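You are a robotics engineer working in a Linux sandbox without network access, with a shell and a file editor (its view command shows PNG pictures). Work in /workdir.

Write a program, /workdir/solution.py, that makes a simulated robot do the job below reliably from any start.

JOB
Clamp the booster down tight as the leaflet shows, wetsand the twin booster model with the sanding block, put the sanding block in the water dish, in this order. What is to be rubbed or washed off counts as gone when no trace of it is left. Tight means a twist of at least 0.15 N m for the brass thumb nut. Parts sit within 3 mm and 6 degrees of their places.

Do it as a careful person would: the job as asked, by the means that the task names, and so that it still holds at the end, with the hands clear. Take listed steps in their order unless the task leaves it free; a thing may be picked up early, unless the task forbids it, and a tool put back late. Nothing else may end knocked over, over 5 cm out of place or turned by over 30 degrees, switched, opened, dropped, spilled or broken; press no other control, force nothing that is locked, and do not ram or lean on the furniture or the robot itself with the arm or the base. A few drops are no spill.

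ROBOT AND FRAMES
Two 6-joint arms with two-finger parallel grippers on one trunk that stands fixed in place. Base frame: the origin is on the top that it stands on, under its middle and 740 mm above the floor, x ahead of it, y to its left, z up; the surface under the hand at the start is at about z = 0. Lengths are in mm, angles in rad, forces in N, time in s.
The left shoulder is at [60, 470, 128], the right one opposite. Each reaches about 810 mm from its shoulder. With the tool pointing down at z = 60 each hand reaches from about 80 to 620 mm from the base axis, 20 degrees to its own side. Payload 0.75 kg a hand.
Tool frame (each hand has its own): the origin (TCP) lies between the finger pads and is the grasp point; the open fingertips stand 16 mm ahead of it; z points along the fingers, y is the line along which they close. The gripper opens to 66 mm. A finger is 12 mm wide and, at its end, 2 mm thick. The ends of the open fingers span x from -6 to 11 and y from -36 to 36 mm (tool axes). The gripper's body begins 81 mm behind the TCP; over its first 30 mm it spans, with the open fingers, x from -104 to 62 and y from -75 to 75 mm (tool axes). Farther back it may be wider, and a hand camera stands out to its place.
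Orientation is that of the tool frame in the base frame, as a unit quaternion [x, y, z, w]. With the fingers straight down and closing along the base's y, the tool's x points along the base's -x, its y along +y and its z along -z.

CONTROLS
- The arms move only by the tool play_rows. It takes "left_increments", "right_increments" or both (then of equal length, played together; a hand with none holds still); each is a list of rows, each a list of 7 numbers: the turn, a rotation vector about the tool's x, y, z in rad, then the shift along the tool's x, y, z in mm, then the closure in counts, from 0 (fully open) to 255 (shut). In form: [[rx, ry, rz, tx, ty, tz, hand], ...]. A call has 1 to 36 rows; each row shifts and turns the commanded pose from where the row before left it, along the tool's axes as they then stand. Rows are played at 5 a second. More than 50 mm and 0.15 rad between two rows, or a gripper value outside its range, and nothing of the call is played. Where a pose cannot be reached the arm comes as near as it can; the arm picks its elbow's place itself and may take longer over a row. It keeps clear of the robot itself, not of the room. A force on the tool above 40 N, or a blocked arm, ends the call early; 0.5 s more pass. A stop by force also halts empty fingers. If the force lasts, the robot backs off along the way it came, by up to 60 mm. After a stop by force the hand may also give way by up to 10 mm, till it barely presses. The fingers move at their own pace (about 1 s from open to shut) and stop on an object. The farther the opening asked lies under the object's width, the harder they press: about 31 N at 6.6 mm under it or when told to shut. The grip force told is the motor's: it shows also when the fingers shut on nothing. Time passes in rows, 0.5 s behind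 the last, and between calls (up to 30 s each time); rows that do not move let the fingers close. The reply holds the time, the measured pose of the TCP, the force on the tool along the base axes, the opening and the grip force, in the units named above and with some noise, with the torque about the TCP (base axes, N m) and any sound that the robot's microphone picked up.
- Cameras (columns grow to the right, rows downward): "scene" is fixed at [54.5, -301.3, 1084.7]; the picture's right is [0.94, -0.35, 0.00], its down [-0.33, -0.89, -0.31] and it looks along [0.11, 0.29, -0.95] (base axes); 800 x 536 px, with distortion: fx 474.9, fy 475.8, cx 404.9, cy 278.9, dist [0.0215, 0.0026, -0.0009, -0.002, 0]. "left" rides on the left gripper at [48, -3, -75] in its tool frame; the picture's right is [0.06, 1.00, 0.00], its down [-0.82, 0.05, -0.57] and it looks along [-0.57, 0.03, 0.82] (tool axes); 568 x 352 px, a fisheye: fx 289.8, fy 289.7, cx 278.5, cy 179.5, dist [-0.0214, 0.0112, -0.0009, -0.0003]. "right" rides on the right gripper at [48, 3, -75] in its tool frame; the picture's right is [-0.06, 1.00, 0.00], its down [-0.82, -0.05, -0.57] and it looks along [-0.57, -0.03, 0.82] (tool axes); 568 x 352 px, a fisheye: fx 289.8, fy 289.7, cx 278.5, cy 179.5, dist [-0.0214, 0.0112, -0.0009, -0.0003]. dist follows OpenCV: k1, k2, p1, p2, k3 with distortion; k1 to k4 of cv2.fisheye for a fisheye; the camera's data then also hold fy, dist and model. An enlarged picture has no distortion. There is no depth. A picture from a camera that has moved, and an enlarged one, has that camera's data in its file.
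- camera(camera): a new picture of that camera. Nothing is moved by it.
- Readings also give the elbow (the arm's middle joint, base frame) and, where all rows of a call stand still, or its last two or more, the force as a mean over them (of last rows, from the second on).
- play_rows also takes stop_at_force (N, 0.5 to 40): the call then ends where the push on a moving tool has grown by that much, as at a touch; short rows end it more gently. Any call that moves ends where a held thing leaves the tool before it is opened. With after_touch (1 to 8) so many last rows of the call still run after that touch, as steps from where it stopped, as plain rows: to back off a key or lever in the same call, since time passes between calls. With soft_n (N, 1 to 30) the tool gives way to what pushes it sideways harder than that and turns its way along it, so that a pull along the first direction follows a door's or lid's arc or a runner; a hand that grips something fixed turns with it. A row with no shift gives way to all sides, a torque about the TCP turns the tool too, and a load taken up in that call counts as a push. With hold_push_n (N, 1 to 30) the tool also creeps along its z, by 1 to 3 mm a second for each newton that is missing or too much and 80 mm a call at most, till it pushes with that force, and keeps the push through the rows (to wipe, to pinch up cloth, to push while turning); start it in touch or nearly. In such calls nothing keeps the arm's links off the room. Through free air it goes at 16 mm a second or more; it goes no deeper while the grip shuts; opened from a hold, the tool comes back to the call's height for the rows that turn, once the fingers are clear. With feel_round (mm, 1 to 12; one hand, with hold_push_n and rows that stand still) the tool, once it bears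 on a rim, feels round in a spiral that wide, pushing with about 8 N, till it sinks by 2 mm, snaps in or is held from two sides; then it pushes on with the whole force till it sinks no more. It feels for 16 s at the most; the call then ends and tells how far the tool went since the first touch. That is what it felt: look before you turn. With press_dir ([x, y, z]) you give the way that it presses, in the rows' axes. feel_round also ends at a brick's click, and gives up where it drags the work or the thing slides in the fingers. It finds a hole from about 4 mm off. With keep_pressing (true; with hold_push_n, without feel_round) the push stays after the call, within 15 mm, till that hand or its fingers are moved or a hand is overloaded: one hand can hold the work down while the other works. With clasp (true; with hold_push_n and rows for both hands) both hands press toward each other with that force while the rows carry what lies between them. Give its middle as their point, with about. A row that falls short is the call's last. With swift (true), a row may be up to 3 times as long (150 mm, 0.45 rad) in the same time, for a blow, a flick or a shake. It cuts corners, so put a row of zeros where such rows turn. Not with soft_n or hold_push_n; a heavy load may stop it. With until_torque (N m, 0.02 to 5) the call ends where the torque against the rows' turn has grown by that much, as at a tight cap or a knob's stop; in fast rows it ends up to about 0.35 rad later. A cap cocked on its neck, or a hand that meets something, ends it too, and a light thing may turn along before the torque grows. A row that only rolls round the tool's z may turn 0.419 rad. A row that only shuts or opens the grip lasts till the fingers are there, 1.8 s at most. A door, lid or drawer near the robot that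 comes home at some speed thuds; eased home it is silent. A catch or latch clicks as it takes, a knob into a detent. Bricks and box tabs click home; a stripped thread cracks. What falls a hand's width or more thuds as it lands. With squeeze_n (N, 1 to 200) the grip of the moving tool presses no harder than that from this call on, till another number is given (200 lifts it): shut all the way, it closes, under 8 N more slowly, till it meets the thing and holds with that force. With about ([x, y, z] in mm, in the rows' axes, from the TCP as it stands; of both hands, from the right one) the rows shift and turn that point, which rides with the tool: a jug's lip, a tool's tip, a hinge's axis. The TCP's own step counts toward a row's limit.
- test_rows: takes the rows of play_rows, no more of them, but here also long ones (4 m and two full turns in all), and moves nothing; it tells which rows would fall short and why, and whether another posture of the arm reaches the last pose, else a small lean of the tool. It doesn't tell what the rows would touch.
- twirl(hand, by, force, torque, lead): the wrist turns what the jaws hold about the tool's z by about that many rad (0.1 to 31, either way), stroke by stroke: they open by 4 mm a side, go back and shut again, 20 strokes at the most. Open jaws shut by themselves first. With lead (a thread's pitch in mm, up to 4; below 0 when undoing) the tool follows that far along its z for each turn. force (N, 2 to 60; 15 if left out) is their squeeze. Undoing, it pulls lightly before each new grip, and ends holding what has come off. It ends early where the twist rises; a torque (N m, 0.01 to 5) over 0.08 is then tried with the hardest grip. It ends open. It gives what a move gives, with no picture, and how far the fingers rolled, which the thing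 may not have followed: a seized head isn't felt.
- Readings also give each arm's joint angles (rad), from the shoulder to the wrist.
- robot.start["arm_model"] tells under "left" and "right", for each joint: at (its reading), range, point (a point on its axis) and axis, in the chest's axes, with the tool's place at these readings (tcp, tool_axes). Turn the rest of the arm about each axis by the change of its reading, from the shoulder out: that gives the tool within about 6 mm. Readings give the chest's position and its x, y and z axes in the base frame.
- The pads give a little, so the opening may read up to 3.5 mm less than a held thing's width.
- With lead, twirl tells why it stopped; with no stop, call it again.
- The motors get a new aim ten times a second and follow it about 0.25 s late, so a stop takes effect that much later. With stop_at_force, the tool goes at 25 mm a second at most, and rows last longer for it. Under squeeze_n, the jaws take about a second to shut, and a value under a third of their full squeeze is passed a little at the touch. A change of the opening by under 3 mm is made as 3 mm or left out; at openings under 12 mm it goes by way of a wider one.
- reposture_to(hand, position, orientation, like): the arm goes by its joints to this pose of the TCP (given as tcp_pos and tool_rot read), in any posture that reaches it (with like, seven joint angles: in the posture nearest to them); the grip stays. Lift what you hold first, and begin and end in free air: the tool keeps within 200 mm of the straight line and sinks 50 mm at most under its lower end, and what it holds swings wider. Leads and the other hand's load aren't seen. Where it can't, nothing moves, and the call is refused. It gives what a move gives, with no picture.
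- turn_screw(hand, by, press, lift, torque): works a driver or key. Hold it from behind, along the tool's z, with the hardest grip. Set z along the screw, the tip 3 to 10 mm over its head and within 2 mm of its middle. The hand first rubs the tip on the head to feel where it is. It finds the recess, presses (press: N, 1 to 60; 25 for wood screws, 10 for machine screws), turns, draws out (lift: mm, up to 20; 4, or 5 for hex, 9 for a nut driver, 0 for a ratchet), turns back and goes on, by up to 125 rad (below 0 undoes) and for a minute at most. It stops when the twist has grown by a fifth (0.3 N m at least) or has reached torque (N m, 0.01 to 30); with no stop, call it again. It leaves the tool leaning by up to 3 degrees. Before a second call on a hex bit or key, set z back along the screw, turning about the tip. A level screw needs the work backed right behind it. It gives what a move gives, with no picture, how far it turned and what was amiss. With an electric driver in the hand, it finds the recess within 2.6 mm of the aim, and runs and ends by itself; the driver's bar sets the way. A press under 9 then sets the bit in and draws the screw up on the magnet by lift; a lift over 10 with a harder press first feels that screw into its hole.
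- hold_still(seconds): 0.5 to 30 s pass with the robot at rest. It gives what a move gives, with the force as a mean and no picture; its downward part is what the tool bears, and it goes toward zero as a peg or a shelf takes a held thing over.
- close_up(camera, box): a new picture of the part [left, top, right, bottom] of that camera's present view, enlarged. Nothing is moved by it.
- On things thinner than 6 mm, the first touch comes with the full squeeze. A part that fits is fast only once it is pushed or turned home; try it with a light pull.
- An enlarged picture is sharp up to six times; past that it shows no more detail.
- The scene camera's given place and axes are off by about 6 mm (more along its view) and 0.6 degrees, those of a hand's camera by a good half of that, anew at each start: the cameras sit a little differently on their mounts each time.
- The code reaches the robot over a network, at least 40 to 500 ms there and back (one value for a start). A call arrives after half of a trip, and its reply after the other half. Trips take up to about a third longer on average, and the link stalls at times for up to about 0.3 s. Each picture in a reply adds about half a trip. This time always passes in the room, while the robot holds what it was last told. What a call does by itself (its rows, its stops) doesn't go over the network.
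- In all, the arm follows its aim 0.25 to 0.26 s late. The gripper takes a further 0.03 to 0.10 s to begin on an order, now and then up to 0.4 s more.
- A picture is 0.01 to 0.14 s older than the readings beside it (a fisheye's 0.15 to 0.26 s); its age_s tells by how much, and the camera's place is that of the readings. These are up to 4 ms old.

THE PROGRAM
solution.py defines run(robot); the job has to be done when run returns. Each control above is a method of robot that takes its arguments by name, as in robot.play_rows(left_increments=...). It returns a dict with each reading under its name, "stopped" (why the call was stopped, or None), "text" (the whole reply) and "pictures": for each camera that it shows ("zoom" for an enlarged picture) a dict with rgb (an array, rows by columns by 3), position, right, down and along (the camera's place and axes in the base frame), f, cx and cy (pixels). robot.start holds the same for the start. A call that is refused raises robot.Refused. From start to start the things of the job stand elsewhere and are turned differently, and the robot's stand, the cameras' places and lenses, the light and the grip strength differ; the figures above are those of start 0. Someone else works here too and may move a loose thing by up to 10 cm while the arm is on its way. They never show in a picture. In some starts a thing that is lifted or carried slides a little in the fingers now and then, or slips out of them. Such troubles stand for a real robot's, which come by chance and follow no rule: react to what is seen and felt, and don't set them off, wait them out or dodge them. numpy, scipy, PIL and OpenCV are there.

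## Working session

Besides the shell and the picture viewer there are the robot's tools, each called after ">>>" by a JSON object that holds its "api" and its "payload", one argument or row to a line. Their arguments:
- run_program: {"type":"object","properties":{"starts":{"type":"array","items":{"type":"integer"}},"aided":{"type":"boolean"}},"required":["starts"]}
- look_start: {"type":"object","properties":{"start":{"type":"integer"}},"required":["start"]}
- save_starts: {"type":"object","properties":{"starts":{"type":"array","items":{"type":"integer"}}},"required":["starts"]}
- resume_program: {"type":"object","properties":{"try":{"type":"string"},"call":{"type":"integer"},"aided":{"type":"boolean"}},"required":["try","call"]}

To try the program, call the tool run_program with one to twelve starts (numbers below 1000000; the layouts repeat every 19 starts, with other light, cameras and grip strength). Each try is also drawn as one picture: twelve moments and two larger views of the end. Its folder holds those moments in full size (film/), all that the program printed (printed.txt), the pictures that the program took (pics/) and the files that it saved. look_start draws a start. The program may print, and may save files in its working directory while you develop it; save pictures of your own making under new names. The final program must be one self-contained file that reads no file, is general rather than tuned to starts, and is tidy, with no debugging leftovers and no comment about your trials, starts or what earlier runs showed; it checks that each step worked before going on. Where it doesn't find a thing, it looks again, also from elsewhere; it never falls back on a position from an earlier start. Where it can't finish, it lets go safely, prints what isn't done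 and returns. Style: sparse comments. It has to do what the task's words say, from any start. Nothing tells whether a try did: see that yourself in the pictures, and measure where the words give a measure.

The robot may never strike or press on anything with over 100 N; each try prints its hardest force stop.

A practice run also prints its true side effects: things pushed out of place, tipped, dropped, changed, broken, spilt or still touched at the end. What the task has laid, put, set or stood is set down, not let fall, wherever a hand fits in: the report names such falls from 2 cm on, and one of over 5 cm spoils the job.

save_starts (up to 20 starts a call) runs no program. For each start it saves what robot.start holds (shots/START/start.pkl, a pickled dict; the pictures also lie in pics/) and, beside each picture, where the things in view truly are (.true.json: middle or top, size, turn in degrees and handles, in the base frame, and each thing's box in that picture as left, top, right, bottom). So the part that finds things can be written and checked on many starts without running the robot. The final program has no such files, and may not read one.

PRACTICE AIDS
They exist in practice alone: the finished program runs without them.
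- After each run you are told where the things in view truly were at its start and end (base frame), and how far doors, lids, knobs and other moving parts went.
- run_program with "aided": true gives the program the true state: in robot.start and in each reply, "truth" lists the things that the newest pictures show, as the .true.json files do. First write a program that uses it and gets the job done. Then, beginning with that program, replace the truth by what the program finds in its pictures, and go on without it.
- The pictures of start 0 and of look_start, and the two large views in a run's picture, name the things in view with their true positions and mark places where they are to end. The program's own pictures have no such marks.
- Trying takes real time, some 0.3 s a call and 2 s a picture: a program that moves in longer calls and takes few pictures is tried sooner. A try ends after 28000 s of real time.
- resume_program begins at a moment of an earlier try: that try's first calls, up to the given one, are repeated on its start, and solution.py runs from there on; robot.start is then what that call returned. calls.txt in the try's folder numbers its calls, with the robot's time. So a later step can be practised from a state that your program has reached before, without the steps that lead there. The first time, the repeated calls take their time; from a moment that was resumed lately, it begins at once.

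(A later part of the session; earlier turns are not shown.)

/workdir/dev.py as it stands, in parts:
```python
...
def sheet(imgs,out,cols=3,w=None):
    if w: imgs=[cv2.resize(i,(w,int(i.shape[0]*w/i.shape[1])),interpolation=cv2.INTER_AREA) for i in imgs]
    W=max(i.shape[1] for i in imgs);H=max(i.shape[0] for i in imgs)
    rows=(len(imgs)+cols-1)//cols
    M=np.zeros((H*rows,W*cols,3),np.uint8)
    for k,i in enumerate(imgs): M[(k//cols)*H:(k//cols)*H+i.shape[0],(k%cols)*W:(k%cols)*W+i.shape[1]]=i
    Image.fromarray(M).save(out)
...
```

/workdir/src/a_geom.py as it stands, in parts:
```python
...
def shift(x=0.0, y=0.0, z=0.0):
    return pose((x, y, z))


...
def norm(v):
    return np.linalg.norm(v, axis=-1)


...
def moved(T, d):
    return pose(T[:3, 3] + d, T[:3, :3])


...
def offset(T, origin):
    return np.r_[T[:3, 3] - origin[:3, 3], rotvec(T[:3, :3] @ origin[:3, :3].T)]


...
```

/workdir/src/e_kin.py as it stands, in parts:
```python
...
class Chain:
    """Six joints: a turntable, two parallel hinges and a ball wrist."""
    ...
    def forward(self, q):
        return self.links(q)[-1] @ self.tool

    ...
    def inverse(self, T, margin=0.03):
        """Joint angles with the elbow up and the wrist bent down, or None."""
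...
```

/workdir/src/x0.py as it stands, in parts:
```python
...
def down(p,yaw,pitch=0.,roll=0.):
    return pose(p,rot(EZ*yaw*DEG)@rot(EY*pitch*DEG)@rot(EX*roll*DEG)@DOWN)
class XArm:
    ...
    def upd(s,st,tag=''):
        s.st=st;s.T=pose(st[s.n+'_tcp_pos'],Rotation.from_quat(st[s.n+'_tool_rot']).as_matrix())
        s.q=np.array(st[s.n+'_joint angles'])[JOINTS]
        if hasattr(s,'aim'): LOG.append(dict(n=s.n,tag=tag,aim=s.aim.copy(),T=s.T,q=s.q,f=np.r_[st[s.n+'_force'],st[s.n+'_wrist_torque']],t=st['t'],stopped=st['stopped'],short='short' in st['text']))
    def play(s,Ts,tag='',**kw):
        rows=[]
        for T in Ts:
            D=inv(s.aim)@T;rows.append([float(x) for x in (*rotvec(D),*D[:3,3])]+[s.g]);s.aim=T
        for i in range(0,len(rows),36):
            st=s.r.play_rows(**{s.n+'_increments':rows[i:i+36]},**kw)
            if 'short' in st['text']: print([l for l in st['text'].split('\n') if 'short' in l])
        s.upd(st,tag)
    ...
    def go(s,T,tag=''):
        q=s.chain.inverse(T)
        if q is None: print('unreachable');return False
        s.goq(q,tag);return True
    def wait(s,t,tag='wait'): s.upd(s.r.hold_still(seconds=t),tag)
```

View /workdir/start0/pics/000_scene.png

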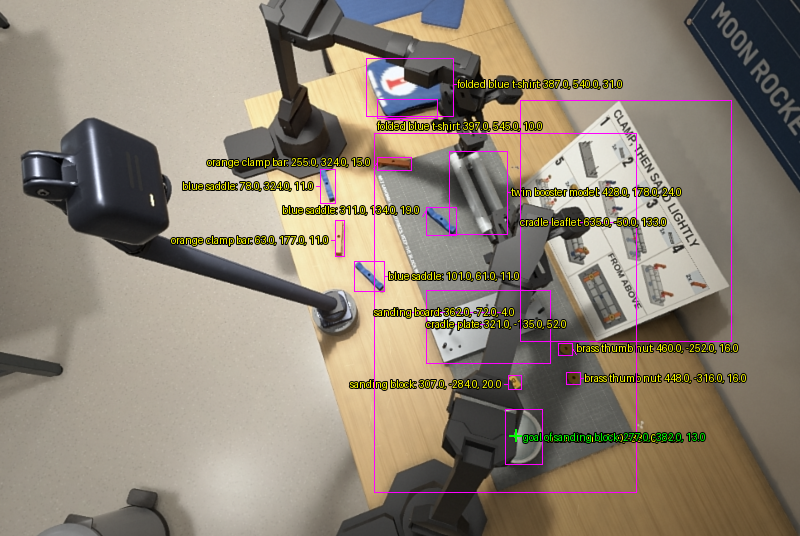

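```bash
cd /workdir; cat t7.py; echo ------; cat t8.py; ls shots/0 shots/0/pics; cat shots/0/pics/*scene*true.json | head -150; cat shots/0/*.json 2>/dev/null | head
```

```text
from calib import *
MOUNT={'left':pose((48,-2.93,-74.7),rot(np.array([-28.07,-26.4,83.62])*DEG)),'right':pose((48,2.93,-74.7),rot(np.array([-26.84,-28.52,90.24])*DEG))}
out={}
for st in (1,3,9):
    D=pickle.load(open(f'runs/009_start{st}/data.pkl','rb'))
    tr={t['name']:t for t in D['truth']}
    for n,kind,nm in (('left','booster','twin booster model'),('right','plate','cradle plate')):
        T0=pose((*tr[nm]['centre'][:2],8),rot(EZ*tr[nm]['yaw']*DEG))
        S=[s for s in D['shots'] if s['n']==n]
        sh=finger_shape(66);fs=[]
        for s in S[::4]:
            v=View(s['pic']);v.T=MOUNT[n]
            f=max((fit_edges(v,sh,shift(x,0,z),belief(3,.05),(14,6,3,3)) for x in (0,3,6) for z in (-3,0,3)),key=lambda f:f.score)
            fs.append(np.r_[f.T[:3,3],f.score])
        fs=np.array(fs);fp=np.median(fs[:,:3],0);print(st,n,'fingers',fp,fs.std(0),fs[:,3].mean())
        rec=[]
        for s in S:
            v=View(s['pic']);H=v.T@inv(MOUNT[n]);v.blockers=[(finger_shape(66,70),H@pose(fp),1)]
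            f=ms(v,SHAPES[kind],T0,r=(-16,-8,0,8,16),reaches=(20,10,5,3),yaws=(-3,3))
            f=max([f]+[fit_edges(v,SHAPES[kind],nudged(f.T,np.random.randn(6)*[2,2,3,.02,.02,.01]),belief(20,8),(10,5,3,3)) for _ in range(12)],key=lambda f:f.score)
            rec.append(dict(H=H,obs=f.T,score=f.score,count=f.count,q=s['q'],spread=f.spread))
        print(np.array([r['score'] for r in rec]))
        out[st,n]=dict(rec=rec,T0=T0,fp=fp,model=D['model'][n])
pickle.dump(out,open('v/obs.pkl','wb'))
------
from dev import *
from scipy.optimize import least_squares
MOUNT={'left':pose((48,-2.93,-74.7),rot(np.array([-28.07,-26.4,83.62])*DEG)),'right':pose((48,2.93,-74.7),rot(np.array([-26.84,-28.52,90.24])*DEG))}
O=pickle.load(open('v/obs.pkl','rb'))
for (st,n),o in O.items():
    c=Chain(o['model'],shift(0,0,128));rec=[r for r in o['rec'] if r['score']>.7 and r['count']>.3]
    for r in rec:
        r['q']=c.inverse(r['H'],0);r['rel']=inv(r['H']@MOUNT[n])@r['obs']
        J=c.jacobian(r['q']);L=c.links(r['q'])
        # gravity levers
        el=apply(L[2],c.points[2]);w=apply(L[4],c.points[4]);g=apply(L[5]@c.tool,[0,0,-110])
        ax=J[3:].T;pts=np.array([apply(T,p) for T,p in zip(L,c.points)])
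        tq=lambda p,j:ax[j]@np.cross(p-pts[j],-EZ)/1000
        r['tau']=np.array([0,tq(el,1)*.6+tq(w,1)*.8+tq(g,1)*.8,tq(w,2)*.8+tq(g,2)*.8,tq(g,3)*.8,tq(g,4)*.8,0])
    def res(x,mode):
        out=[]
        for r in rec:
            q=r['q']+x[:6]*DEG+(x[18:24]*DEG*r['tau'] if mode>0 else 0)
            M=nudged(MOUNT[n],x[6:12]*[1,1,1,DEG,DEG,DEG])
            d=offset(c.forward(q)@M@r['rel'],nudged(o['T0'],x[12:18]*[1,1,1,DEG,DEG,DEG]))
            out.append(np.r_[d[:3],d[3:]/DEG*2])
        return np.r_[np.concatenate(out),x[:6]/4,x[6:9]/3,x[9:12]/(3 if mode==2 else .4),x[12:18]/.4,x[18:]/6]
    print(st,n,len(rec),'raw',res(np.zeros(24),0)[:6*len(rec)].reshape(-1,6).std(0)*[1,1,1,.5,.5,.5],'fingers',o['fp'])
    for mode in (0,1):
        r=least_squares(res,np.zeros(24),args=(mode,),loss='soft_l1')
        e=r.fun[:6*len(rec)].reshape(-1,6)*[1,1,1,.5,.5,.5]
        print('  ',mode,'dq',r.x[:6],'mount',r.x[6:12],'sag',r.x[19:23],'rms',e.std(0))
shots/0:
pics
start.pkl

shots/0/pics:
000_left.json
000_left.png
000_left.true.json
000_right.json
000_right.png
000_right.true.json
000_scene.json
000_scene.png
000_scene.true.json
{"time_s": 0.0, "things": [{"name": "cradle plate", "centre": [321.0, -135.0, 52.0], "size": [260.0, 110.0, 88.0], "yaw": 0.0, "tilt": 0, "foot_top_z": [8.0, 96.0], "box": [426, 290, 550, 363]}, {"name": "twin booster model", "centre": [428.0, 178.0, 24.0], "size": [222.0, 75.0, 33.0], "yaw": -90.0, "tilt": 0, "foot_top_z": [8.0, 41.0], "box": [449, 151, 507, 234]}, {"name": "blue saddle", "centre": [311.0, 134.0, 19.0], "size": [14.0, 84.0, 21.0], "yaw": -153.0, "tilt": 0, "foot_top_z": [8.0, 29.0], "box": [426, 207, 456, 235]}, {"name": "blue saddle", "centre": [101.0, 61.0, 11.0], "size": [14.0, 84.0, 21.0], "yaw": -155.0, "tilt": 0, "foot_top_z":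 [0.0, 21.0], "box": [354, 261, 384, 291]}, {"name": "blue saddle", "centre": [78.0, 324.0, 11.0], "size": [14.0, 84.0, 21.0], "yaw": 179.0, "tilt": 0, "foot_top_z": [0.0, 21.0], "box": [320, 169, 335, 203]}, {"name": "orange clamp bar", "centre": [63.0, 177.0, 11.0], "size": [14.0, 84.0, 22.0], "yaw": -20.0, "tilt": 0, "foot_top_z": [0.0, 22.0], "box": [335, 220, 344, 256]}, {"name": "orange clamp bar", "centre": [255.0, 324.0, 15.0], "size": [14.0, 84.0, 22.0], "yaw": 60.0, "tilt": 6, "foot_top_z": [0.0, 30.0], "box": [377, 157, 411, 170]}, {"name": "brass thumb nut", "centre": [460.0, -252.0, 16.0], "size": [26.0, 26.0, 15.0], "yaw": -102.0, "tilt": 0, "foot_top_z": [8.0, 23.0], "box": [558, 343, 572, 355]}, {"name": "brass thumb nut", "centre": [448.0, -316.0, 16.0], "size": [26.0, 26.0, 15.0], "yaw": 110.0, "tilt": 0, "foot_top_z": [8.0, 23.0], "box": [566, 372, 580, 384]}, {"name": "sanding block", "centre": [307.0, -284.0, 20.0], "size": [44.0, 28.0, 24.0], "yaw": 13.0, "tilt": 0, "foot_top_z": [8.0, 32.0], "box": [508, 375, 521, 389]}, {"name": "wet dish", "top": [277.0, -382.0, 13.0], "size": [70.0, 70.0], "yaw": -90.0}, {"name": "sanding board", "centre": [362.0, -72.0, 4.0], "size": [800.0, 320.0, 8.0], "yaw": -90.0, "tilt": 0, "foot_top_z": [0.0, 8.0], "box": [374, 133, 636, 492]}, {"name": "cradle leaflet", "centre": [635.0, -50.0, 133.0], "size": [420.0, 193.0, 265.0], "yaw": -90.0, "tilt": 0, "foot_top_z": [0.0, 265.0], "box": [520, 100, 731, 341]}, {"name": "water dish", "centre": [277.0, -382.0, 24.0], "size": [108.0, 105.0, 32.0], "yaw": -90.0, "tilt": 0, "foot_top_z": [8.0, 41.0], "box": [505, 409, 542, 464]}, {"name": "folded blue t-shirt", "centre": [387.0, 540.0, 31.0], "size": [189.0, 229.0, 21.0], "yaw": -89.0, "tilt": 0, "foot_top_z": [21.0, 42.0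], "box": [366, 58, 453, 116]}, {"name": "folded blue t-shirt", "centre": [397.0, 545.0, 10.0], "size": [189.0, 229.0, 21.0], "yaw": -91.0, "tilt": 0, "foot_top_z": [-2.0, 22.0], "box": [377, 99, 437, 118]}]}
```

```bash
cd /workdir; cat > t9.py <<'E'
from dev import *
import matplotlib; matplotlib.use('Agg'); import matplotlib.pyplot as plt
fig,ax=plt.subplots(6,6,figsize=(18,13))
col=0
for st in (1,3,9):
    D=pickle.load(open(f'runs/009_start{st}/data.pkl','rb'))
    for n in ('left','right'):
        c=Chain(D['model'][n],shift(0,0,128))
        L=[l for l in D['log'] if l['n']==n]
        qa=np.array([c.inverse(l['aim'],-1) for l in L]);qm=np.array([c.inverse(l['T'],-1) for l in L])
        d=np.r_[np.zeros((1,6)),np.diff(qa,axis=0)]
        idx=[i for i,l in enumerate(L) if l['tag'] in('rand','roll')]
        for j in range(6):
            ax[j,col].scatter(np.clip(d[idx,j]*1000,-300,300),(qm-qa)[idx,j]*1000,s=10,c=[norm(L[i]['T'][:2,3]-c.shoulder[:2]) for i in idx])
            ax[j,col].grid()
        ax[0,col].set_title(f'{st} {n}')
        col+=1
plt.tight_layout();plt.savefig('v/lag.png',dpi=80)
E
python t9.py
```

```text
Traceback (most recent call last):
  File "/workdir/t9.py", line 2, in <module>
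    import matplotlib; matplotlib.use('Agg'); import matplotlib.pyplot as plt
    ^^^^^^^^^^^^^^^^^
ModuleNotFoundError: No module named 'matplotlib'
```

```bash
cd /workdir; cat >> dev.py <<'E'
def plot(series,w=300,h=200,xr=None,yr=None,title='',line=False):
    im=np.full((h,w,3),255,np.uint8)
    X=np.concatenate([np.asarray(s[0],float) for s in series]);Y=np.concatenate([np.asarray(s[1],float) for s in series])
    xr=xr or (X.min(),X.max()+1e-9);yr=yr or (Y.min(),Y.max()+1e-9)
    px=lambda x,y:(int(8+(x-xr[0])/(xr[1]-xr[0])*(w-16)),int(h-8-(y-yr[0])/(yr[1]-yr[0])*(h-24)))
    cv2.line(im,px(xr[0],0),px(xr[1],0),(200,200,200));cv2.line(im,px(0,yr[0]),px(0,yr[1]),(200,200,200))
    cols=[(220,0,0),(0,150,0),(0,0,220),(200,0,200),(0,160,160),(0,0,0)]
    for k,s in enumerate(series):
        P=[px(x,y) for x,y in zip(s[0],s[1])]
        for p in P: cv2.circle(im,p,2,cols[k%6],-1)
        if line:
            for a,b in zip(P,P[1:]): cv2.line(im,a,b,cols[k%6])
    cv2.putText(im,f'{title} x{xr[0]:.3g}..{xr[1]:.3g} y{yr[0]:.3g}..{yr[1]:.3g}',(2,11),0,.36,(0,0,0));cv2.rectangle(im,(0,0),(w-1,h-1),(0,0,0))
    return im
E
cat > t9.py <<'E'
from dev import *
ims=[[] for _ in range(6)]
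for st in (1,3,9):
    D=pickle.load(open(f'runs/009_start{st}/data.pkl','rb'))
    for n in ('left','right'):
        c=Chain(D['model'][n],shift(0,0,128))
        L=[l for l in D['log'] if l['n']==n]
        qa=np.array([c.inverse(l['aim'],-1) for l in L]);qm=np.array([c.inverse(l['T'],-1) for l in L])
        d=np.r_[np.zeros((1,6)),np.diff(qa,axis=0)]
        idx=[i for i,l in enumerate(L) if l['tag'] in('rand','roll')]
        for j in range(6):
            ims[j].append(plot([(np.clip(d[idx,j]*1000,-200,200),(qm-qa)[idx,j]*1000)],250,160,(-200,200),(-30,30),f'{st}{n[0]} q{j}'))
sheet(sum(ims,[]),'v/lag.png',6)
E
python t9.py
```

```text
(no output)
```

View /workdir/v/lag.png

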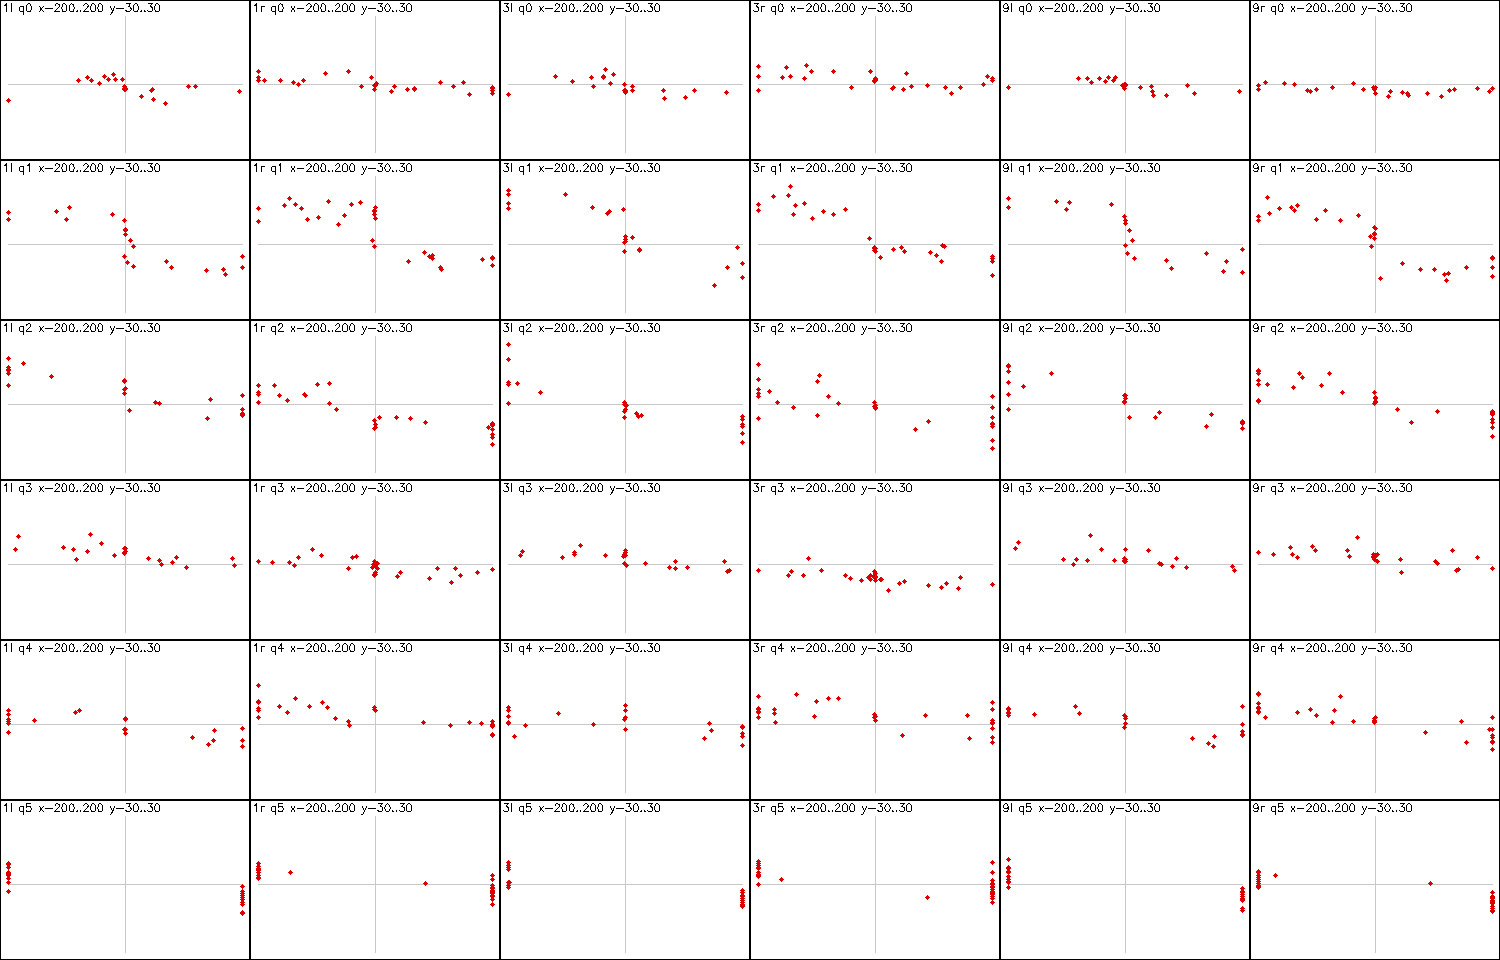

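```bash
cd /workdir; cat > t9.py <<'E'
from dev import *
np.set_printoptions(precision=1)
for st in (1,3):
    D=pickle.load(open(f'runs/009_start{st}/data.pkl','rb'))
    for n in ('left','right'):
        c=Chain(D['model'][n],shift(0,0,128))
        L=[l for l in D['log'] if l['n']==n]
        qa=np.array([c.inverse(l['aim'],-1) for l in L]);qm=np.array([c.inverse(l['T'],-1) for l in L])
        for j in range(6):
            idx=[i for i,l in enumerate(L) if l['tag']==f'step{j}']
            idx=[idx[0]-1]+idx
            print(st,n[0],j,'move',np.diff(qm[idx,j])*1000,'lag',((qm-qa)[idx,j]*1000).round().astype(int))
D=pickle.load(open(f'runs/009_start1/data.pkl','rb'))
L=[l for l in D['log'] if l['n']=='right' and l['tag']=='creep']
for l in L[:18]: print(round(l['t'],1),l['aim'][:3,3],offset(l['T'],l['aim'])[:3])
E
python t9.py
```

```text
1 l 0 move [-0.   4.2  9.7  1.1  3.9  5.3 -0.1 -3.7 -4.7 -4.6 -5.9 -1.4] lag [-2 -7 -8 -3 -7 -8 -7 -2 -1 -1  0 -1  3]
1 l 1 move [-0.7  0.3  3.1  6.9  3.4  1.8  0.1 -0.9  0.  -0.  -0.  -1.1] lag [  1  -4  -9 -11  -9 -11 -14  -9  -5   0   5  10  14]
1 l 2 move [ 1.7  8.9  4.6  3.5  1.8  1.6  1.  -0.5 -5.1 -4.6  0.  -6.7] lag [ 6  3  7  6  5  2 -2  5  9  9  9 14 13]
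1 l 3 move [  8.8   6.    8.5  10.    5.2   8.5  -1.6 -12.9  -0.  -15.7  -2.8 -10.1] lag [ 4  4  2  3  5  2  2  9  4 12  4  9  7]
1 l 4 move [  0.3   2.8  12.8   3.   18.3  -0.8   0.2  -2.1  -2.4 -14.8  -2.9 -10.7] lag [  1  -7 -12  -7 -12  -2 -10  -2   4   9   2   7   5]
1 l 5 move [  4.3  14.4   3.5  13.7   4.2   1.5   0.2  -5.6   0.6 -18.3   0.  -10.8] lag [ -7 -11  -4  -9  -3  -7 -13  -5  -2   6  -4   4   1]
1 r 0 move [ 4.2  5.6  3.4  4.5  3.4  7.2  0.1 -3.3 -4.3 -8.2 -3.1 -6. ] lag [-2 -2 -2 -3 -3 -5 -3  3  4  5  2  4  3]
1 r 1 move [ 0.1  0.5 -0.7  0.9  5.2  4.5 -0.8 -0.3 -0.1 -0.5  0.8 -1.5] lag [ 9  4  0 -5 -9 -9 -9 -5  0  5  9 15 19]
1 r 2 move [ -0.8   5.5   7.1   0.6  11.1   1.6   0.3  -0.5  -0.7 -11.2  -0.1   1.1] lag [ -4 -10 -10  -8 -12  -6 -10  -5  -1   3  -3   2   8]
1 r 3 move [ -1.7  11.2   9.1  10.2  10.1   7.3  -2.4  -4.6 -13.6  -4.5 -12.9  -1.8] lag [ -3 -12  -9  -8  -6  -4  -4   1   5  -1   2  -3   4]
1 r 4 move [  9.2   2.8   5.    7.5  11.1   6.7   1.9  -6.3  -4.1 -14.5  -4.1  -6.1] lag [ 3  4 -1 -4 -5 -2 -3  7  9 13  6 10 12]
1 r 5 move [ -0.    6.1   2.9  11.9   1.6   9.6  -0.4  -1.4  -6.7 -10.   -6.   -7.9] lag [ 8  0 -2 -7 -3 -9 -8  0  7  8  6  9  9]
3 l 0 move [ 1.5  5.3  5.   5.2  6.5  4.9  0.  -3.9 -4.8 -2.9 -6.1 -4.9] lag [-3 -6 -6 -6 -6 -5 -5 -1  0  0  2  1  1]
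3 l 1 move [-1.7  6.5  4.   4.  10.6  0.2  2.2 -0.3  1.6 -1.8  1.3 -3.1] lag [ 0 -7 -5 -7 -8 -2 -7  0  4 10 14 20 21]
3 l 2 move [ 2.3 10.2  1.8 -3.   9.6  9.2  0.7 -1.  -2.3 -1.3 -9.2 -4.9] lag [ -3  -5   1  -2 -10  -5   0   6  10  13  17  13  14]
3 l 3 move [  4.1   1.4  12.8   6.9   4.4  12.6  -1.6  -2.8 -14.5  -8.5  -1.2  -9.8] lag [ 5  1 -5 -1 -2 -5 -1  6 11  4  4 11  9]
3 l 4 move [ 11.7   0.7   3.6  10.2  14.7   0.2   0.  -14.8   1.2  -5.4 -14.4  -0.6] lag [ 3  6 -1 -6 -4  3 -5  3 -4  5  8  1  8]
3 l 5 move [  7.3   8.1  10.    8.6   0.1  11.7   0.7  -1.6 -10.  -13.9   0.1 -12.5] lag [ -6  -7  -7  -5  -5 -13  -9  -1   5   3  -3   5   0]
3 r 0 move [ 2.8  3.8  4.5  8.   4.8  5.6  0.8 -3.5 -5.5 -4.5 -5.4 -6.9] lag [ 2  0 -1 -2  1  1  2  8  9  8  9  9  7]
3 r 1 move [ 0.6  0.3  9.7  0.4  7.8  0.8  1.8 -0.5 -0.  -0.5 -3.  -0.1] lag [  0  -4  -9  -4  -9  -6 -10  -3   1   6  11  13  18]
3 r 2 move [  0.6   2.8   3.8   2.2   8.1   2.2  -0.7   0.5  -2.2  -1.6  -9.7 -10.5] lag [ -2  -6  -9 -10 -13 -10 -13  -8  -3   0   3  -2  -7]
3 r 3 move [ 6.2  0.  16.8  2.2  9.  10.1 -5.6 -7.3 -4.5 -7.3 -7.3 -9. ] lag [ -7  -8 -16  -8 -14 -13 -10  -8  -7  -4  -3  -2  -3]
3 r 4 move [  1.4  13.8   6.3  10.5   3.   16.8   0.4  -6.4 -12.6 -12.9  -1.8 -12.2] lag [ 2 -4  1  0  2 -3  6 14 16 11  7 13  9]
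3 r 5 move [  1.    9.6  11.4   4.   10.    6.    2.   -6.8 -12.3  -8.   -6.   -8.2] lag [ 2 -5 -3  0 -4 -2 -4  6  7  3  3  5  5]
241.2 [ 255.  -152.1  140. ] [-1.6 -4.   0.5]
242.2 [ 255.  -152.1  140. ] [-1.2 -3.6  0.7]
243.3 [ 255.  -152.1  140. ] [-1.2 -3.4  0.9]
244.8 [ 255.  -152.1  140. ] [-1.  -3.1  1.1]
247.4 [ 255.  -152.1  140. ] [-0.9 -2.6  1.3]
251.9 [ 255.  -152.1  140. ] [-0.4 -2.   1.5]
252.7 [ 255.  -152.1  170. ] [-0.3 -2.1 -9.8]
253.7 [ 255.  -152.1  170. ] [-0.3 -2.  -8.4]
254.8 [ 255.  -152.1  170. ] [-0.2 -1.8 -8. ]
256.3 [ 255.  -152.1  170. ] [-0.1 -1.7 -7.6]
258.9 [ 255.  -152.1  170. ] [-0.  -1.8 -6.8]
263.4 [ 255.  -152.1  170. ] [ 0.3 -1.5 -5.8]
264.2 [ 285.  -152.1  170. ] [-1.8 -2.1 -0. ]
265.2 [ 285.  -152.1  170. ] [-1.5 -1.8  0.3]
266.3 [ 285.  -152.1  170. ] [-1.4 -1.7  0.4]
267.8 [ 285.  -152.1  170. ] [-1.3 -1.5  0.5]
270.4 [ 285.  -152.1  170. ] [-1.1 -1.4  0.7]
274.9 [ 285.  -152.1  170. ] [-1.  -1.3  0.6]
```

```bash
cd /workdir; cat > exp.py <<'E'
def run(robot):
    np.set_printoptions(precision=1,suppress=True,linewidth=250)
    a=XArm(robot,'right');c=a.chain
    base=down((300,-120,150),0)
    a.go(base);a.go(moved(base,(0,0,-20)))
    Q=lambda T:c.inverse(T,-1)
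    for j in (0,2,4):
        q0=Q(a.aim);out=[]
        for k in range(36):
            q=q0.copy();q[j]+=.001*k
            a.play([c.forward(q)]);out.append((Q(a.T)-q0)*1000)
        out=np.array(out);print('slow',j,out[:,j],'others',np.ptp(out,axis=0))
    for rep in range(8):
        a.play([moved(base,(8,8,20))]*2);a.play([moved(base,(8-2*k,8-2*k,20-5*k)) for k in range(1,5)])
        print('rep',(Q(a.T)-Q(base))*1000,offset(a.T,base)[:3])
    for rep in range(6):
        a.play([moved(base,(8,8,20))]*2);a.play([moved(base,np.array((8,8,20))*(1-k/20)) for k in range(1,21)])
        print('slowrep',(Q(a.T)-Q(base))*1000,offset(a.T,base)[:3])
    q0=Q(base);lag=np.array([5,16,12,8,9,9])*1e-3
    for rep in range(6):
        a.play([moved(base,np.random.randn(3)*10)]*2)
        a.play([c.forward(q0+lag*(-1)**(k//2)*(1-k/16)*1.5) for k in range(17)])
        print('ring',(Q(a.T)-Q(base))*1000,offset(a.T,base)[:3])
    for rep in range(3):
        T=moved(base,(0,0,3*rep))
        st=robot.reposture_to(hand='right',position=[float(v) for v in T[:3,3]],orientation=[float(v) for v in Rotation.from_matrix(T[:3,:3]).as_quat()],like=[float(v) for v in a.st['right_joint angles']])
        t0=a.st['t'];a.aim=T;a.upd(st);print('repost',a.st['t']-t0,offset(a.T,T)[:3]);print(st['text'][:300] if rep==0 else '')
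    # touch tests on the bare table
    tr={t['name']:t for t in robot.start['truth']}
    spot=down((90,-150,60),0);a.g=255;a.go(moved(spot,(0,0,100)));a.go(spot)
    for k in range(26):
        a.play([moved(a.aim,(0,0,-3))]);print('down',a.aim[2,3],offset(a.T,a.aim)[:3],a.st['right_force'],a.st['stopped'])
    a.go(spot)
    for f in (3,8):
        a.play([moved(spot,(0,0,-5*k)) for k in range(1,16)],stop_at_force=f);print(a.st['text'][:500]);print('stop',a.T[:3,3],a.st['right_force'])
        a.aim=a.T.copy();a.wait(1);print('wait',a.T[:3,3],a.st['right_force'])
        a.go(spot);a.go(moved(spot,(0,0,-20)));print('after',offset(a.T,a.aim)[:3]);a.go(spot)
E
cat src/a_geom.py src/e_kin.py src/x0.py exp.py > solution.py
```

```text
(no output)
```

>>> {"api": "run_program", "payload": {
  "starts": [1],
  "aided": true
}}

```text
start 1: the program crashed; ended at 84 s after 111 calls; force stops 0; side effects: none; picture: runs/010_start1/film.png
truly, at the start (base frame, mm): cradle plate middle [275.0, -152.0, 51.0], turned 1.0 degrees; twin booster model middle [425.0, 200.0, 24.0], turned -90.0 degrees; blue saddle middle [242.0, 98.0, 19.0], turned -47.0 degrees; blue saddle middle [265.0, 174.0, 19.0], turned -89.0 degrees; blue saddle middle [272.0, 239.0, 19.0], turned -153.0 degrees; orange clamp bar middle [155.0, 215.0, 11.0], turned -32.0 degrees; orange clamp bar middle [243.0, 351.0, 15.0], turned 36.0 degrees; brass thumb nut middle [487.0, 4.0, 16.0], turned -114.0 degrees; brass thumb nut middle [425.0, -386.0, 16.0], turned -151.0 degrees; sanding block middle [120.0, -261.0, 12.0], turned 139.0 degrees; wet dish top [260.0, -376.0, 13.0], turned -22.0 degrees; sanding board middle [360.0, -50.0, 4.0], turned -90.0 degrees; water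 dish middle [260.0, -376.0, 24.0], turned -22.0 degrees; cradle leaflet middle [635.0, -50.0, 133.0], turned -90.0 degrees
truly, at the end (base frame, mm): cradle plate middle [275.0, -152.0, 51.0], turned 1.0 degrees; twin booster model middle [425.0, 200.0, 24.0], turned -90.0 degrees; blue saddle middle [242.0, 98.0, 19.0], turned -47.0 degrees; blue saddle middle [265.0, 174.0, 19.0], turned -89.0 degrees; blue saddle middle [272.0, 239.0, 19.0], turned -153.0 degrees; orange clamp bar middle [155.0, 215.0, 11.0], turned -32.0 degrees; orange clamp bar middle [243.0, 351.0, 15.0], turned 36.0 degrees; brass thumb nut middle [487.0, 4.0, 16.0], turned -114.0 degrees; brass thumb nut middle [425.0, -386.0, 16.0], turned -151.0 degrees; sanding block middle [120.0, -261.0, 12.0], turned 139.0 degrees; wet dish top [260.0, -376.0, 13.0], turned -22.0 degrees; sanding board middle [360.0, -50.0, 4.0], turned -90.0 degrees; water dish middle [260.0, -376.0, 24.0], turned -22.0 degrees; cradle leaflet middle [635.0, -50.0, 133.0], turned -90.0 degrees
slow 0 [-2.  -1.5 -1.3 -1.3 -0.7 -0.4  0.7  0.7  0.9  1.5  1.7  4.8  5.5  7.6  7.6  8.2  7.4  8.1 11.5 11.5 11.8 12.4 12.4 13.3 14.5 14.8 16.6 18.1 18.1 19.4 20.6 20.9 22.3 23.8 23.8 25.2] others [27.3 10.   4.7  1.7  6.6 13.3]
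slow 2 [-3.2 -2.9 -2.7 -3.2 -0.7  1.2  2.1  7.8  8.2  7.7  9.7 10.4 10.4  9.4  8.4  8.5  9.5 14.1 15.  16.1 16.3 15.6 16.7 18.9 22.  24.3 25.6 25.6 26.4 27.9 28.8 29.  29.6 30.2 28.7 29.8] others [ 7.4  2.8 33.4  7.4  9.9 12.8]
slow 4 [ 2.6  1.3  0.9  4.   3.6  2.5  2.1  2.1  1.6  1.6 12.4 12.8 12.9 12.9 12.9 12.9 12.5 12.4 12.4 12.  11.9 22.4 22.4 22.4 22.5 22.4 22.3 21.9 20.4 20.4 20.2 33.8 34.1 34.2 34.2 34.2] others [ 1.8  2.5 10.1  2.8 33.2  2.6]
Traceback (most recent call last):
  File "solution.py", line 290, in run
    a.play([moved(base,(8,8,20))]*2);a.play([moved(base,(8-2*k,8-2*k,20-5*k)) for k in range(1,5)])
    ~~~~~~^^^^^^^^^^^^^^^^^^^^^^^^^^
  File "solution.py", line 263, in play
    st=s.r.play_rows(**{s.n+'_increments':rows[i:i+36]},**kw)
Refused: row 1 steps farther than a row can; nothing moved
```

```bash
cd /workdir; python - <<'E'
s=open('exp.py').read()
s=s.replace("""    for j in (0,2,4):""","""    for j in (0,4):""")
s=s.replace("out.append((Q(a.T)-q0)*1000)","out.append(np.r_[(Q(a.T)-q)*1000,offset(a.T,a.aim)[:3]])")
s=s.replace("range(36):\n            q=q0.copy()","range(24):\n            q=q0.copy()")
s=s.replace("print('slow',j,out[:,j],'others',np.ptp(out,axis=0))","print('slow',j);print(out.T);a.go(base)")
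s=s.replace("    for rep in range(8):\n","""    out=[]
    for k in range(24):
        a.play([moved(base,(.3*k,0,0))]);out.append(np.r_[(Q(a.T)-Q(a.aim))*1000,offset(a.T,a.aim)[:3]])
    print('slow x');print(np.array(out).T)
    for rep in range(8):
""",1)
open('exp.py','w').write(s)
E
cat src/a_geom.py src/e_kin.py src/x0.py exp.py > solution.py
```

```text
(no output)
```

>>> {"api": "run_program", "payload": {
  "starts": [1],
  "aided": true
}}

```text
start 1: the program ran to its end; ended at 179 s after 158 calls; force stops 3, the hardest at 48 N; side effects: none; picture: runs/011_start1/film.png
truly, at the start (base frame, mm): cradle plate middle [275.0, -152.0, 51.0], turned 1.0 degrees; twin booster model middle [425.0, 200.0, 24.0], turned -90.0 degrees; blue saddle middle [242.0, 98.0, 19.0], turned -47.0 degrees; blue saddle middle [265.0, 174.0, 19.0], turned -89.0 degrees; blue saddle middle [272.0, 239.0, 19.0], turned -153.0 degrees; orange clamp bar middle [155.0, 215.0, 11.0], turned -32.0 degrees; orange clamp bar middle [243.0, 351.0, 15.0], turned 36.0 degrees; brass thumb nut middle [487.0, 4.0, 16.0], turned -114.0 degrees; brass thumb nut middle [425.0, -386.0, 16.0], turned -151.0 degrees; sanding block middle [120.0, -261.0, 12.0], turned 139.0 degrees; wet dish top [260.0, -376.0, 13.0], turned -22.0 degrees; sanding board middle [360.0, -50.0, 4.0], turned -90.0 degrees; water dish middle [260.0, -376.0, 24.0], turned -22.0 degrees; cradle leaflet middle [635.0, -50.0, 133.0], turned -90.0 degrees
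truly, at the end (base frame, mm): cradle plate middle [275.0, -152.0, 51.0], turned 1.0 degrees; twin booster model middle [425.0, 200.0, 24.0], turned -90.0 degrees; blue saddle middle [242.0, 98.0, 19.0], turned -47.0 degrees; blue saddle middle [265.0, 174.0, 19.0], turned -89.0 degrees; blue saddle middle [272.0, 239.0, 19.0], turned -153.0 degrees; orange clamp bar middle [155.0, 215.0, 11.0], turned -32.0 degrees; orange clamp bar middle [243.0, 351.0, 15.0], turned 36.0 degrees; brass thumb nut middle [487.0, 4.0, 16.0], turned -114.0 degrees; brass thumb nut middle [425.0, -386.0, 16.0], turned -151.0 degrees; sanding block middle [120.0, -261.0, 12.0], turned 139.0 degrees; wet dish top [260.0, -376.0, 13.0], turned -22.0 degrees; water dish middle [260.0, -376.0, 24.0], turned -22.0 degrees; sanding board middle [360.0, -50.0, 4.0], turned -90.0 degrees; cradle leaflet middle [635.0, -50.0, 133.0], turned -90.0 degrees
8] [0.3, 0.3, 2.7] None
down 14.999997213640086 [ 0.5 -0.2  1.8] [-0.2, -2.1, 17.3] None
down 11.999997213640086 [ 0.4 -0.4  4.6] [-0.7, -4.9, 24.5] None
down 8.999997213640086 [ 0.3 -0.4  7.6] [-0.7, -11.4, 35.7] None
down 5.999997213640086 [ 0.6 -1.2 10.7] [0.8, -3.2, 6.9] stopped in row 1 (right hand): the force on the tool passed its limit at 48 N (the readings are from after the stop); the commanded pose is now the measured one
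down 2.9999972136400856 [ 0.6 -1.4 13.7] [0.3, -4.8, 11.8] None
down -2.7863599143529427e-06 [ 0.6 -1.4 16.7] [-0.2, -9.2, 23.0] None
down -3.0000027863599144 [ 0.6 -1.4 19.7] [-0.8, -12.4, 28.5] None
down -6.000002786359914 [ 0.6 -1.4 22.7] [0.0, -1.0, 4.2] stopped in row 1 (right hand): the force on the tool passed its limit at 45 N (the readings are from after the stop); the commanded pose is now the measured one
down -9.000002786359914 [ 0.6 -1.5 25.7] [-0.3, -2.2, 8.8] None
down -12.000002786359914 [ 0.6 -1.5 28.7] [-0.6, -5.6, 20.0] None
down -15.000002786359914 [ 0.5 -1.5 31.7] [-0.9, -11.5, 30.9] None
down -18.000002786359914 [ 0.6 -1.7 34.7] [0.2, -1.7, 0.2] stopped in row 1 (right hand): the force on the tool passed its limit at 47 N (the readings are from after the stop); the commanded pose is now the measured one
t: 168.0
left_tcp_pos: [326.9, 132.8, 224.0]
left_tool_rot: [0.002, 1.0, 0.006, -0.004]
left_force: [-0.4, -0.5, 0.2]
left_wrist_torque: [0.02, -0.04, 0.02]
left_finger_gap: 66.0
left_grip_force: 0.0
left_joint angles: [0.902, 0.257, 0.0, 1.246, 0.0, 1.655, 0.897]
left_elbow: [142.9, 365.0, 403.0]
right_tcp_pos: [91.0, -153.1, 79.0]
right_tool_rot: [0.002, 1.0, 0.002, 0.002]
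right_force: [0.4, -0.2, -2.9]
right_wrist_torque: [0.18, 0.06, -0.03]
right_finger_gap: 0.0
right_grip_force: 0.1
right_j
stop [  91.  -153.1   79. ] [0.4, -0.2, -2.9]
wait [  90.8 -154.    79.4] [0.0, -0.6, -2.8]
after [0.2 2.7 9. ]
t: 174.9
left_tcp_pos: [326.9, 132.9, 224.0]
left_tool_rot: [0.002, 1.0, 0.006, -0.004]
left_force: [0.1, -0.1, 0.1]
left_wrist_torque: [0.02, -0.02, 0.01]
left_finger_gap: 66.0
left_grip_force: 0.0
left_joint angles: [0.902, 0.257, 0.0, 1.246, 0.0, 1.655, 0.897]
left_elbow: [142.9, 365.0, 403.0]
right_tcp_pos: [89.0, -146.5, 16.9]
right_tool_rot: [0.001, 1.0, 0.007, 0.0]
right_force: [0.0, 0.2, 0.6]
right_wrist_torque: [0.17, 0.03, -0.02]
right_finger_gap: 0.0
right_grip_force: 0.0
right_joint 
stop [  89.  -146.5   16.9] [0.0, 0.2, 0.6]
wait [  89.1 -146.7   17. ] [-0.3, 2.3, 0.1]
after [-0.6  1.5  2.6]
```

```bash
cd /workdir; cut -c1-200 runs/011_start1/printed.txt | head -90
```

```text
slow 0
[[ -1.8  -2.   -4.3  -3.8  -4.3  -5.   -4.1  -5.1  -5.1  -6.3  -7.2  -6.4  -5.3  -6.1  -6.6  -7.5  -8.5  -8.6  -6.5  -7.4  -7.1  -8.7  -9.5 -10.1]
 [-10.7 -10.  -10.7 -10.1 -10.1  -9.8  -3.8  -3.7  -3.5  -2.8  -2.5  -3.1  -2.5  -2.2  -2.3  -2.   -2.   -2.   -2.7  -3.   -2.   -1.4  -1.5  -1.8]
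 [ -1.9  -1.6  -0.3  -1.1  -0.8  -0.2  -2.3  -2.1  -2.5  -3.4  -3.6  -3.3  -2.9  -3.3  -3.2  -3.6  -3.6  -3.3  -3.   -2.1  -3.9  -4.5  -4.   -3.2]
 [ -1.6  -3.3  -0.4  -1.6  -1.6  -1.6  -2.2  -2.2  -2.2  -0.5  -0.5  -0.5  -1.7  -1.7  -1.7  -1.7  -1.7  -1.7  -1.7  -0.5  -2.3  -0.5  -0.5  -0.5]
 [  4.3   2.1   0.9   2.9   2.5   1.6   2.2   1.9   2.1   3.5   3.3   3.7   4.3   4.4   4.3   4.5   4.5   4.2   4.5   2.4   2.    3.1   2.7   2.2]
 [  0.5   1.7  -0.2   1.5   2.1   0.4   0.5   0.5  -0.5  -1.2  -1.1   0.7   3.1  -2.7  -2.2  -2.1  -2.1  -1.2  -2.1  -0.3  -2.5  -3.5  -3.3  -2.9]
 [  0.7   1.2   1.5   1.4   1.6   1.8   1.9   2.2   2.3   2.4   2.8   2.4   2.1   2.4   2.6   2.9   3.3   3.3   2.5   2.7   3.2   3.5   3.7   3.9]
 [ -0.9  -0.8  -1.1  -1.3  -1.4  -1.6  -1.   -1.2  -1.2  -1.3  -1.4  -1.4  -1.4  -1.6  -1.7  -1.8  -2.1  -2.1  -1.7  -1.7  -1.3  -1.5  -1.8  -2. ]
 [  5.1   4.7   4.6   4.6   4.5   4.2   2.3   2.2   2.2   2.2   2.1   2.3   1.9   1.9   1.9   1.9   1.9   1.8   2.    1.9   2.    1.9   1.8   1.7]]
slow 4
[[-1.6 -2.7 -2.5 -2.7 -3.1 -2.1 -2.1 -2.  -1.4 -1.7 -2.6 -2.4 -2.6 -2.6 -3.3 -3.3 -3.  -3.2 -2.2 -2.7 -2.9 -2.8 -2.9 -2.9]
 [11.6 11.6 11.8 11.8 10.9 10.3 10.7 10.8 10.2 10.7 10.  10.1 10.2 10.2  8.7  8.7  9.2  8.8  9.   7.9  8.   8.2  7.9  7.9]
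 [ 7.   6.   5.1  4.1  5.1  4.2  3.1  2.2  2.7  1.3  2.4  1.5  1.   0.8  2.5  2.5  1.2  1.3  0.9  2.2  1.7  1.   1.4  1.2]
 [-1.4 -0.3 -0.3 -0.3  0.9 -3.7 -3.7 -3.7 -5.4 -5.4 -3.2 -3.2 -3.2 -3.3 -2.1 -2.1 -2.1 -2.1 -2.8 -1.7 -1.7 -1.7 -1.7 -1.7]
 [-2.6 -4.2 -4.5 -4.5 -7.2 -0.2 -0.4 -0.6 -2.7 -2.8 -0.2 -0.5 -1.1 -1.8 -4.7 -5.7 -5.8 -6.7  4.2  1.4  0.8  0.2 -0.9 -1.6]
 [-5.3 -4.6 -4.5 -4.7 -5.3 -5.4 -5.4 -5.3 -4.4 -4.7 -6.  -5.8 -6.  -8.  -8.9 -6.9 -6.7 -8.8 -3.7 -4.4 -4.6 -4.5 -4.6 -4.6]
 [ 0.2  0.7  0.8  1.   1.1  0.8  1.   1.1  1.4  1.7  1.2  1.3  1.5  1.6  1.7  1.9  2.   2.1  0.7  0.8  1.   1.1  1.2  1.4]
 [-1.4 -1.  -0.7 -0.6 -0.3 -1.5 -1.3 -1.  -0.8 -0.6 -1.2 -1.  -0.8 -0.6 -0.6 -0.4 -0.   0.  -1.5 -1.3 -1.2 -0.9 -0.8 -0.7]
 [-7.  -6.7 -6.5 -6.2 -6.1 -5.6 -5.4 -5.2 -5.1 -4.9 -4.9 -4.7 -4.6 -4.5 -4.4 -4.4 -4.2 -4.1 -4.  -3.9 -3.8 -3.7 -3.8 -3.7]]
slow x
[[-4.5 -3.3 -2.8 -1.7 -1.9 -1.2  0.   0.4  0.8 -0.6  0.4  0.9 -0.4 -0.  -0.7 -0.4  1.1  0.8 -0.5  0.1  0.4  1.  -0.1  0.4]
 [ 6.9  5.7  5.1  4.3  3.3  2.9  1.7  1.3  0.8  1.4  0.9  0.8  0.2 -0.2 -1.2 -1.7 -2.4 -4.  -4.5 -4.7 -5.1 -5.2 -4.7 -4.8]
 [ 1.3  2.7  3.5  4.   5.2  5.4  6.7  7.   7.3  6.5  5.8  5.7  5.4  5.7  6.6  6.9  7.2  6.4  6.2  6.1  6.4  6.5  5.   5. ]
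 [-0.3 -1.9 -1.9 -1.9 -0.8 -0.8 -2.4 -2.5 -2.5 -2.5 -4.1 -4.1 -3.  -3.  -3.  -3.  -4.7 -4.  -4.  -4.  -4.  -4.  -4.  -4. ]
 [ 6.2  4.9  4.6  5.   3.2  3.4  2.1  2.2  2.3  2.6  2.6  2.9  2.   2.2  2.4  2.5  1.7 -0.3  0.5  0.7  0.8  0.8  1.7  2. ]
 [-6.5 -5.  -4.4 -3.3 -3.7 -3.  -1.5 -1.2 -0.8 -2.2 -0.8 -0.3 -1.9 -1.5 -4.2 -3.8 -2.1 -0.4 -3.7 -3.2 -2.8 -2.3 -3.4 -2.9]
 [ 0.8  0.6  0.3 -0.2 -0.3 -0.6 -0.8 -1.  -1.2 -0.6 -0.6 -0.8 -0.4 -0.6 -0.5 -0.7 -0.9 -0.6 -0.2 -0.4 -0.6 -0.8 -0.3 -0.5]
 [-2.3 -2.3 -2.3 -2.2 -2.1 -2.  -2.  -2.  -2.  -2.2 -2.  -1.9 -1.9 -1.9 -2.3 -2.3 -2.1 -1.6 -2.  -1.9 -1.9 -1.8 -1.9 -1.8]
 [-3.3 -3.2 -3.2 -3.  -2.9 -2.8 -2.7 -2.6 -2.5 -2.5 -2.1 -2.  -1.7 -1.6 -1.4 -1.3 -1.1 -0.2  0.1  0.2  0.3  0.3  0.5  0.6]]
rep [-6.9 16.3 -7.2 -3.1  5.8 -6.3] [ 3.5 -1.2 -4.8]
rep [-8.  17.  -8.2 -3.2  6.1 -9.4] [ 4.  -1.3 -4.8]
rep [-6.2 19.1 -7.8 -2.6  6.5 -5.7] [ 3.2 -0.9 -5.8]
rep [ -5.1  21.5 -16.2  -4.3  11.2  -4.3] [ 3.8  0.2 -4.4]
rep [-5.3 18.  -9.3 -4.3  7.9 -4.5] [ 3.2 -0.8 -4.9]
rep [-5.  18.3 -4.9 -4.3  3.3 -4.2] [ 3.  -0.9 -6.3]
rep [-4.8 19.7 -8.5 -4.3  5.3 -4. ] [ 3.2 -0.4 -5.9]
rep [ -4.7  18.7 -10.   -4.3   7.9  -5.9] [ 3.1 -0.5 -5. ]
slowrep [-4.7 17.7 -5.1 -4.3  4.  -5.8] [ 2.8 -0.9 -6. ]
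slowrep [-6.4 17.3 -9.3 -4.3  8.6 -5.6] [ 3.5 -1.2 -4.6]
slowrep [-6.5 18.  -5.2 -4.3  3.8 -7.7] [ 3.5 -1.3 -6.1]
slowrep [-4.9 17.4 -9.5 -3.1  7.  -4.3] [ 3.  -0.4 -4.6]
slowrep [-5.3 18.7 -6.6 -4.3  4.5 -6.5] [ 3.2 -0.8 -6. ]
slowrep [-6.3 18.1 -7.7 -4.3  6.2 -5.5] [ 3.5 -1.1 -5.4]
ring [-3.6  5.1 -3.2 -4.   0.3 -0.9] [ 2.4 -0.6 -1.2]
ring [-4.9  2.9 -1.1 -4.1  7.5 -0.1] [ 1.7 -2.6 -0.9]
ring [-5.6  6.  -3.2 -3.5  2.2 -2.9] [ 2.8 -1.3 -1.6]
ring [-3.7  4.1 -3.1 -8.   3.4 -0.2] [ 2.7 -1.6 -0.8]
ring [-7.   9.9 -6.4 -5.3  7.5 -4. ] [ 3.5 -2.  -2.3]
ring [-7.1  4.7 -1.  -6.5  8.9 -3.9] [ 2.7 -3.6 -1.7]
repost 0.799999999999983 [ 1.  -1.6 -3.5]
t: 140.2
left_tcp_pos: [326.9, 132.8, 224.0]
left_tool_rot: [0.003, 1.0, 0.006, -0.004]
left_force: [-0.5, 0.3, 0.9]
left_wrist_torque: [-0.02, 0.01, 0.0]
left_finger_gap: 66.0
left_grip_force: 0.0
left_joint angles: [0.902, 0.257, 0.0, 1.246, 0.0, 1.655, 0.897]
left_elbow: [142.9, 365.0, 403.0]
rig
repost 0.700000000000017 [-1.3 -2.3 -6.8]

repost 0.799999999999983 [-1.7 -3.  -8.6]

down 56.999997213640086 [ 0.8 -1.8  0.8] [0.5, 1.0, 2.5] None
down 53.999997213640086 [ 0.7 -0.9  0.5] [1.1, 0.9, 2.9] None
down 50.999997213640086 [ 0.7 -0.3  0.8] [0.8, 0.5, 2.4] None
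down 47.999997213640086 [ 0.8 -0.2  0.1] [0.9, 0.4, 2.9] None
down 44.999997213640086 [ 0.6 -0.8 -0.3] [0.0, 0.1, 2.7] None
down 41.999997213640086 [ 0.7 -0.1 -0.1] [0.7, 1.6, 1.9] None
down 38.999997213640086 [ 0.7 -0.5 -0.3] [0.0, 0.5, 2.6] None
down 35.999997213640086 [ 0.6 -0.  -0.2] [-0.2, 0.7, 2.2] None
down 32.999997213640086 [ 0.6 -0.  -0.1] [0.0, 0.9, 3.0] None
down 29.999997213640086 [ 0.5 -0.8  0.4] [-0.8, 0.8, 1.4] None
down 26.999997213640086 [ 0.5  0.1 -0.1] [1.3, 0.5, 2.6] None
down 23.999997213640086 [ 0.7 -0.1 -0.7] [1.0, 0.0, 2.3] None
down 20.999997213640086 [ 0.6 -0.5 -0.4] [0.1, 1.7, 2.2] None
down 17.999997213640086 [ 0.6  0.3 -0.8] [0.3, 0.3, 2.7] None
down 14.999997213640086 [ 0.5 -0.2  1.8] [-0.2, -2.1, 17.3] None
down 11.999997213640086 [ 0.4 -0.4  4.6] [-0.7, -4.9, 24.5] None
down 8.999997213640086 [ 0.3 -0.4  7.6] [-0.7, -11.4, 35.7] None
down 5.999997213640086 [ 0.6 -1.2 10.7] [0.8, -3.2, 6.9] stopped in row 1 (right hand): the force on the tool passed its limit at 48 N (the readings are from after the stop); the commanded pose is now
down 2.9999972136400856 [ 0.6 -1.4 13.7] [0.3, -4.8, 11.8] None
down -2.7863599143529427e-06 [ 0.6 -1.4 16.7] [-0.2, -9.2, 23.0] None
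down -3.0000027863599144 [ 0.6 -1.4 19.7] [-0.8, -12.4, 28.5] None
down -6.000002786359914 [ 0.6 -1.4 22.7] [0.0, -1.0, 4.2] stopped in row 1 (right hand): the force on the tool passed its limit at 45 N (the readings are from after the stop); the commanded pose is no
down -9.000002786359914 [ 0.6 -1.5 25.7] [-0.3, -2.2, 8.8] None
down -12.000002786359914 [ 0.6 -1.5 28.7] [-0.6, -5.6, 20.0] None
down -15.000002786359914 [ 0.5 -1.5 31.7] [-0.9, -11.5, 30.9] None
```

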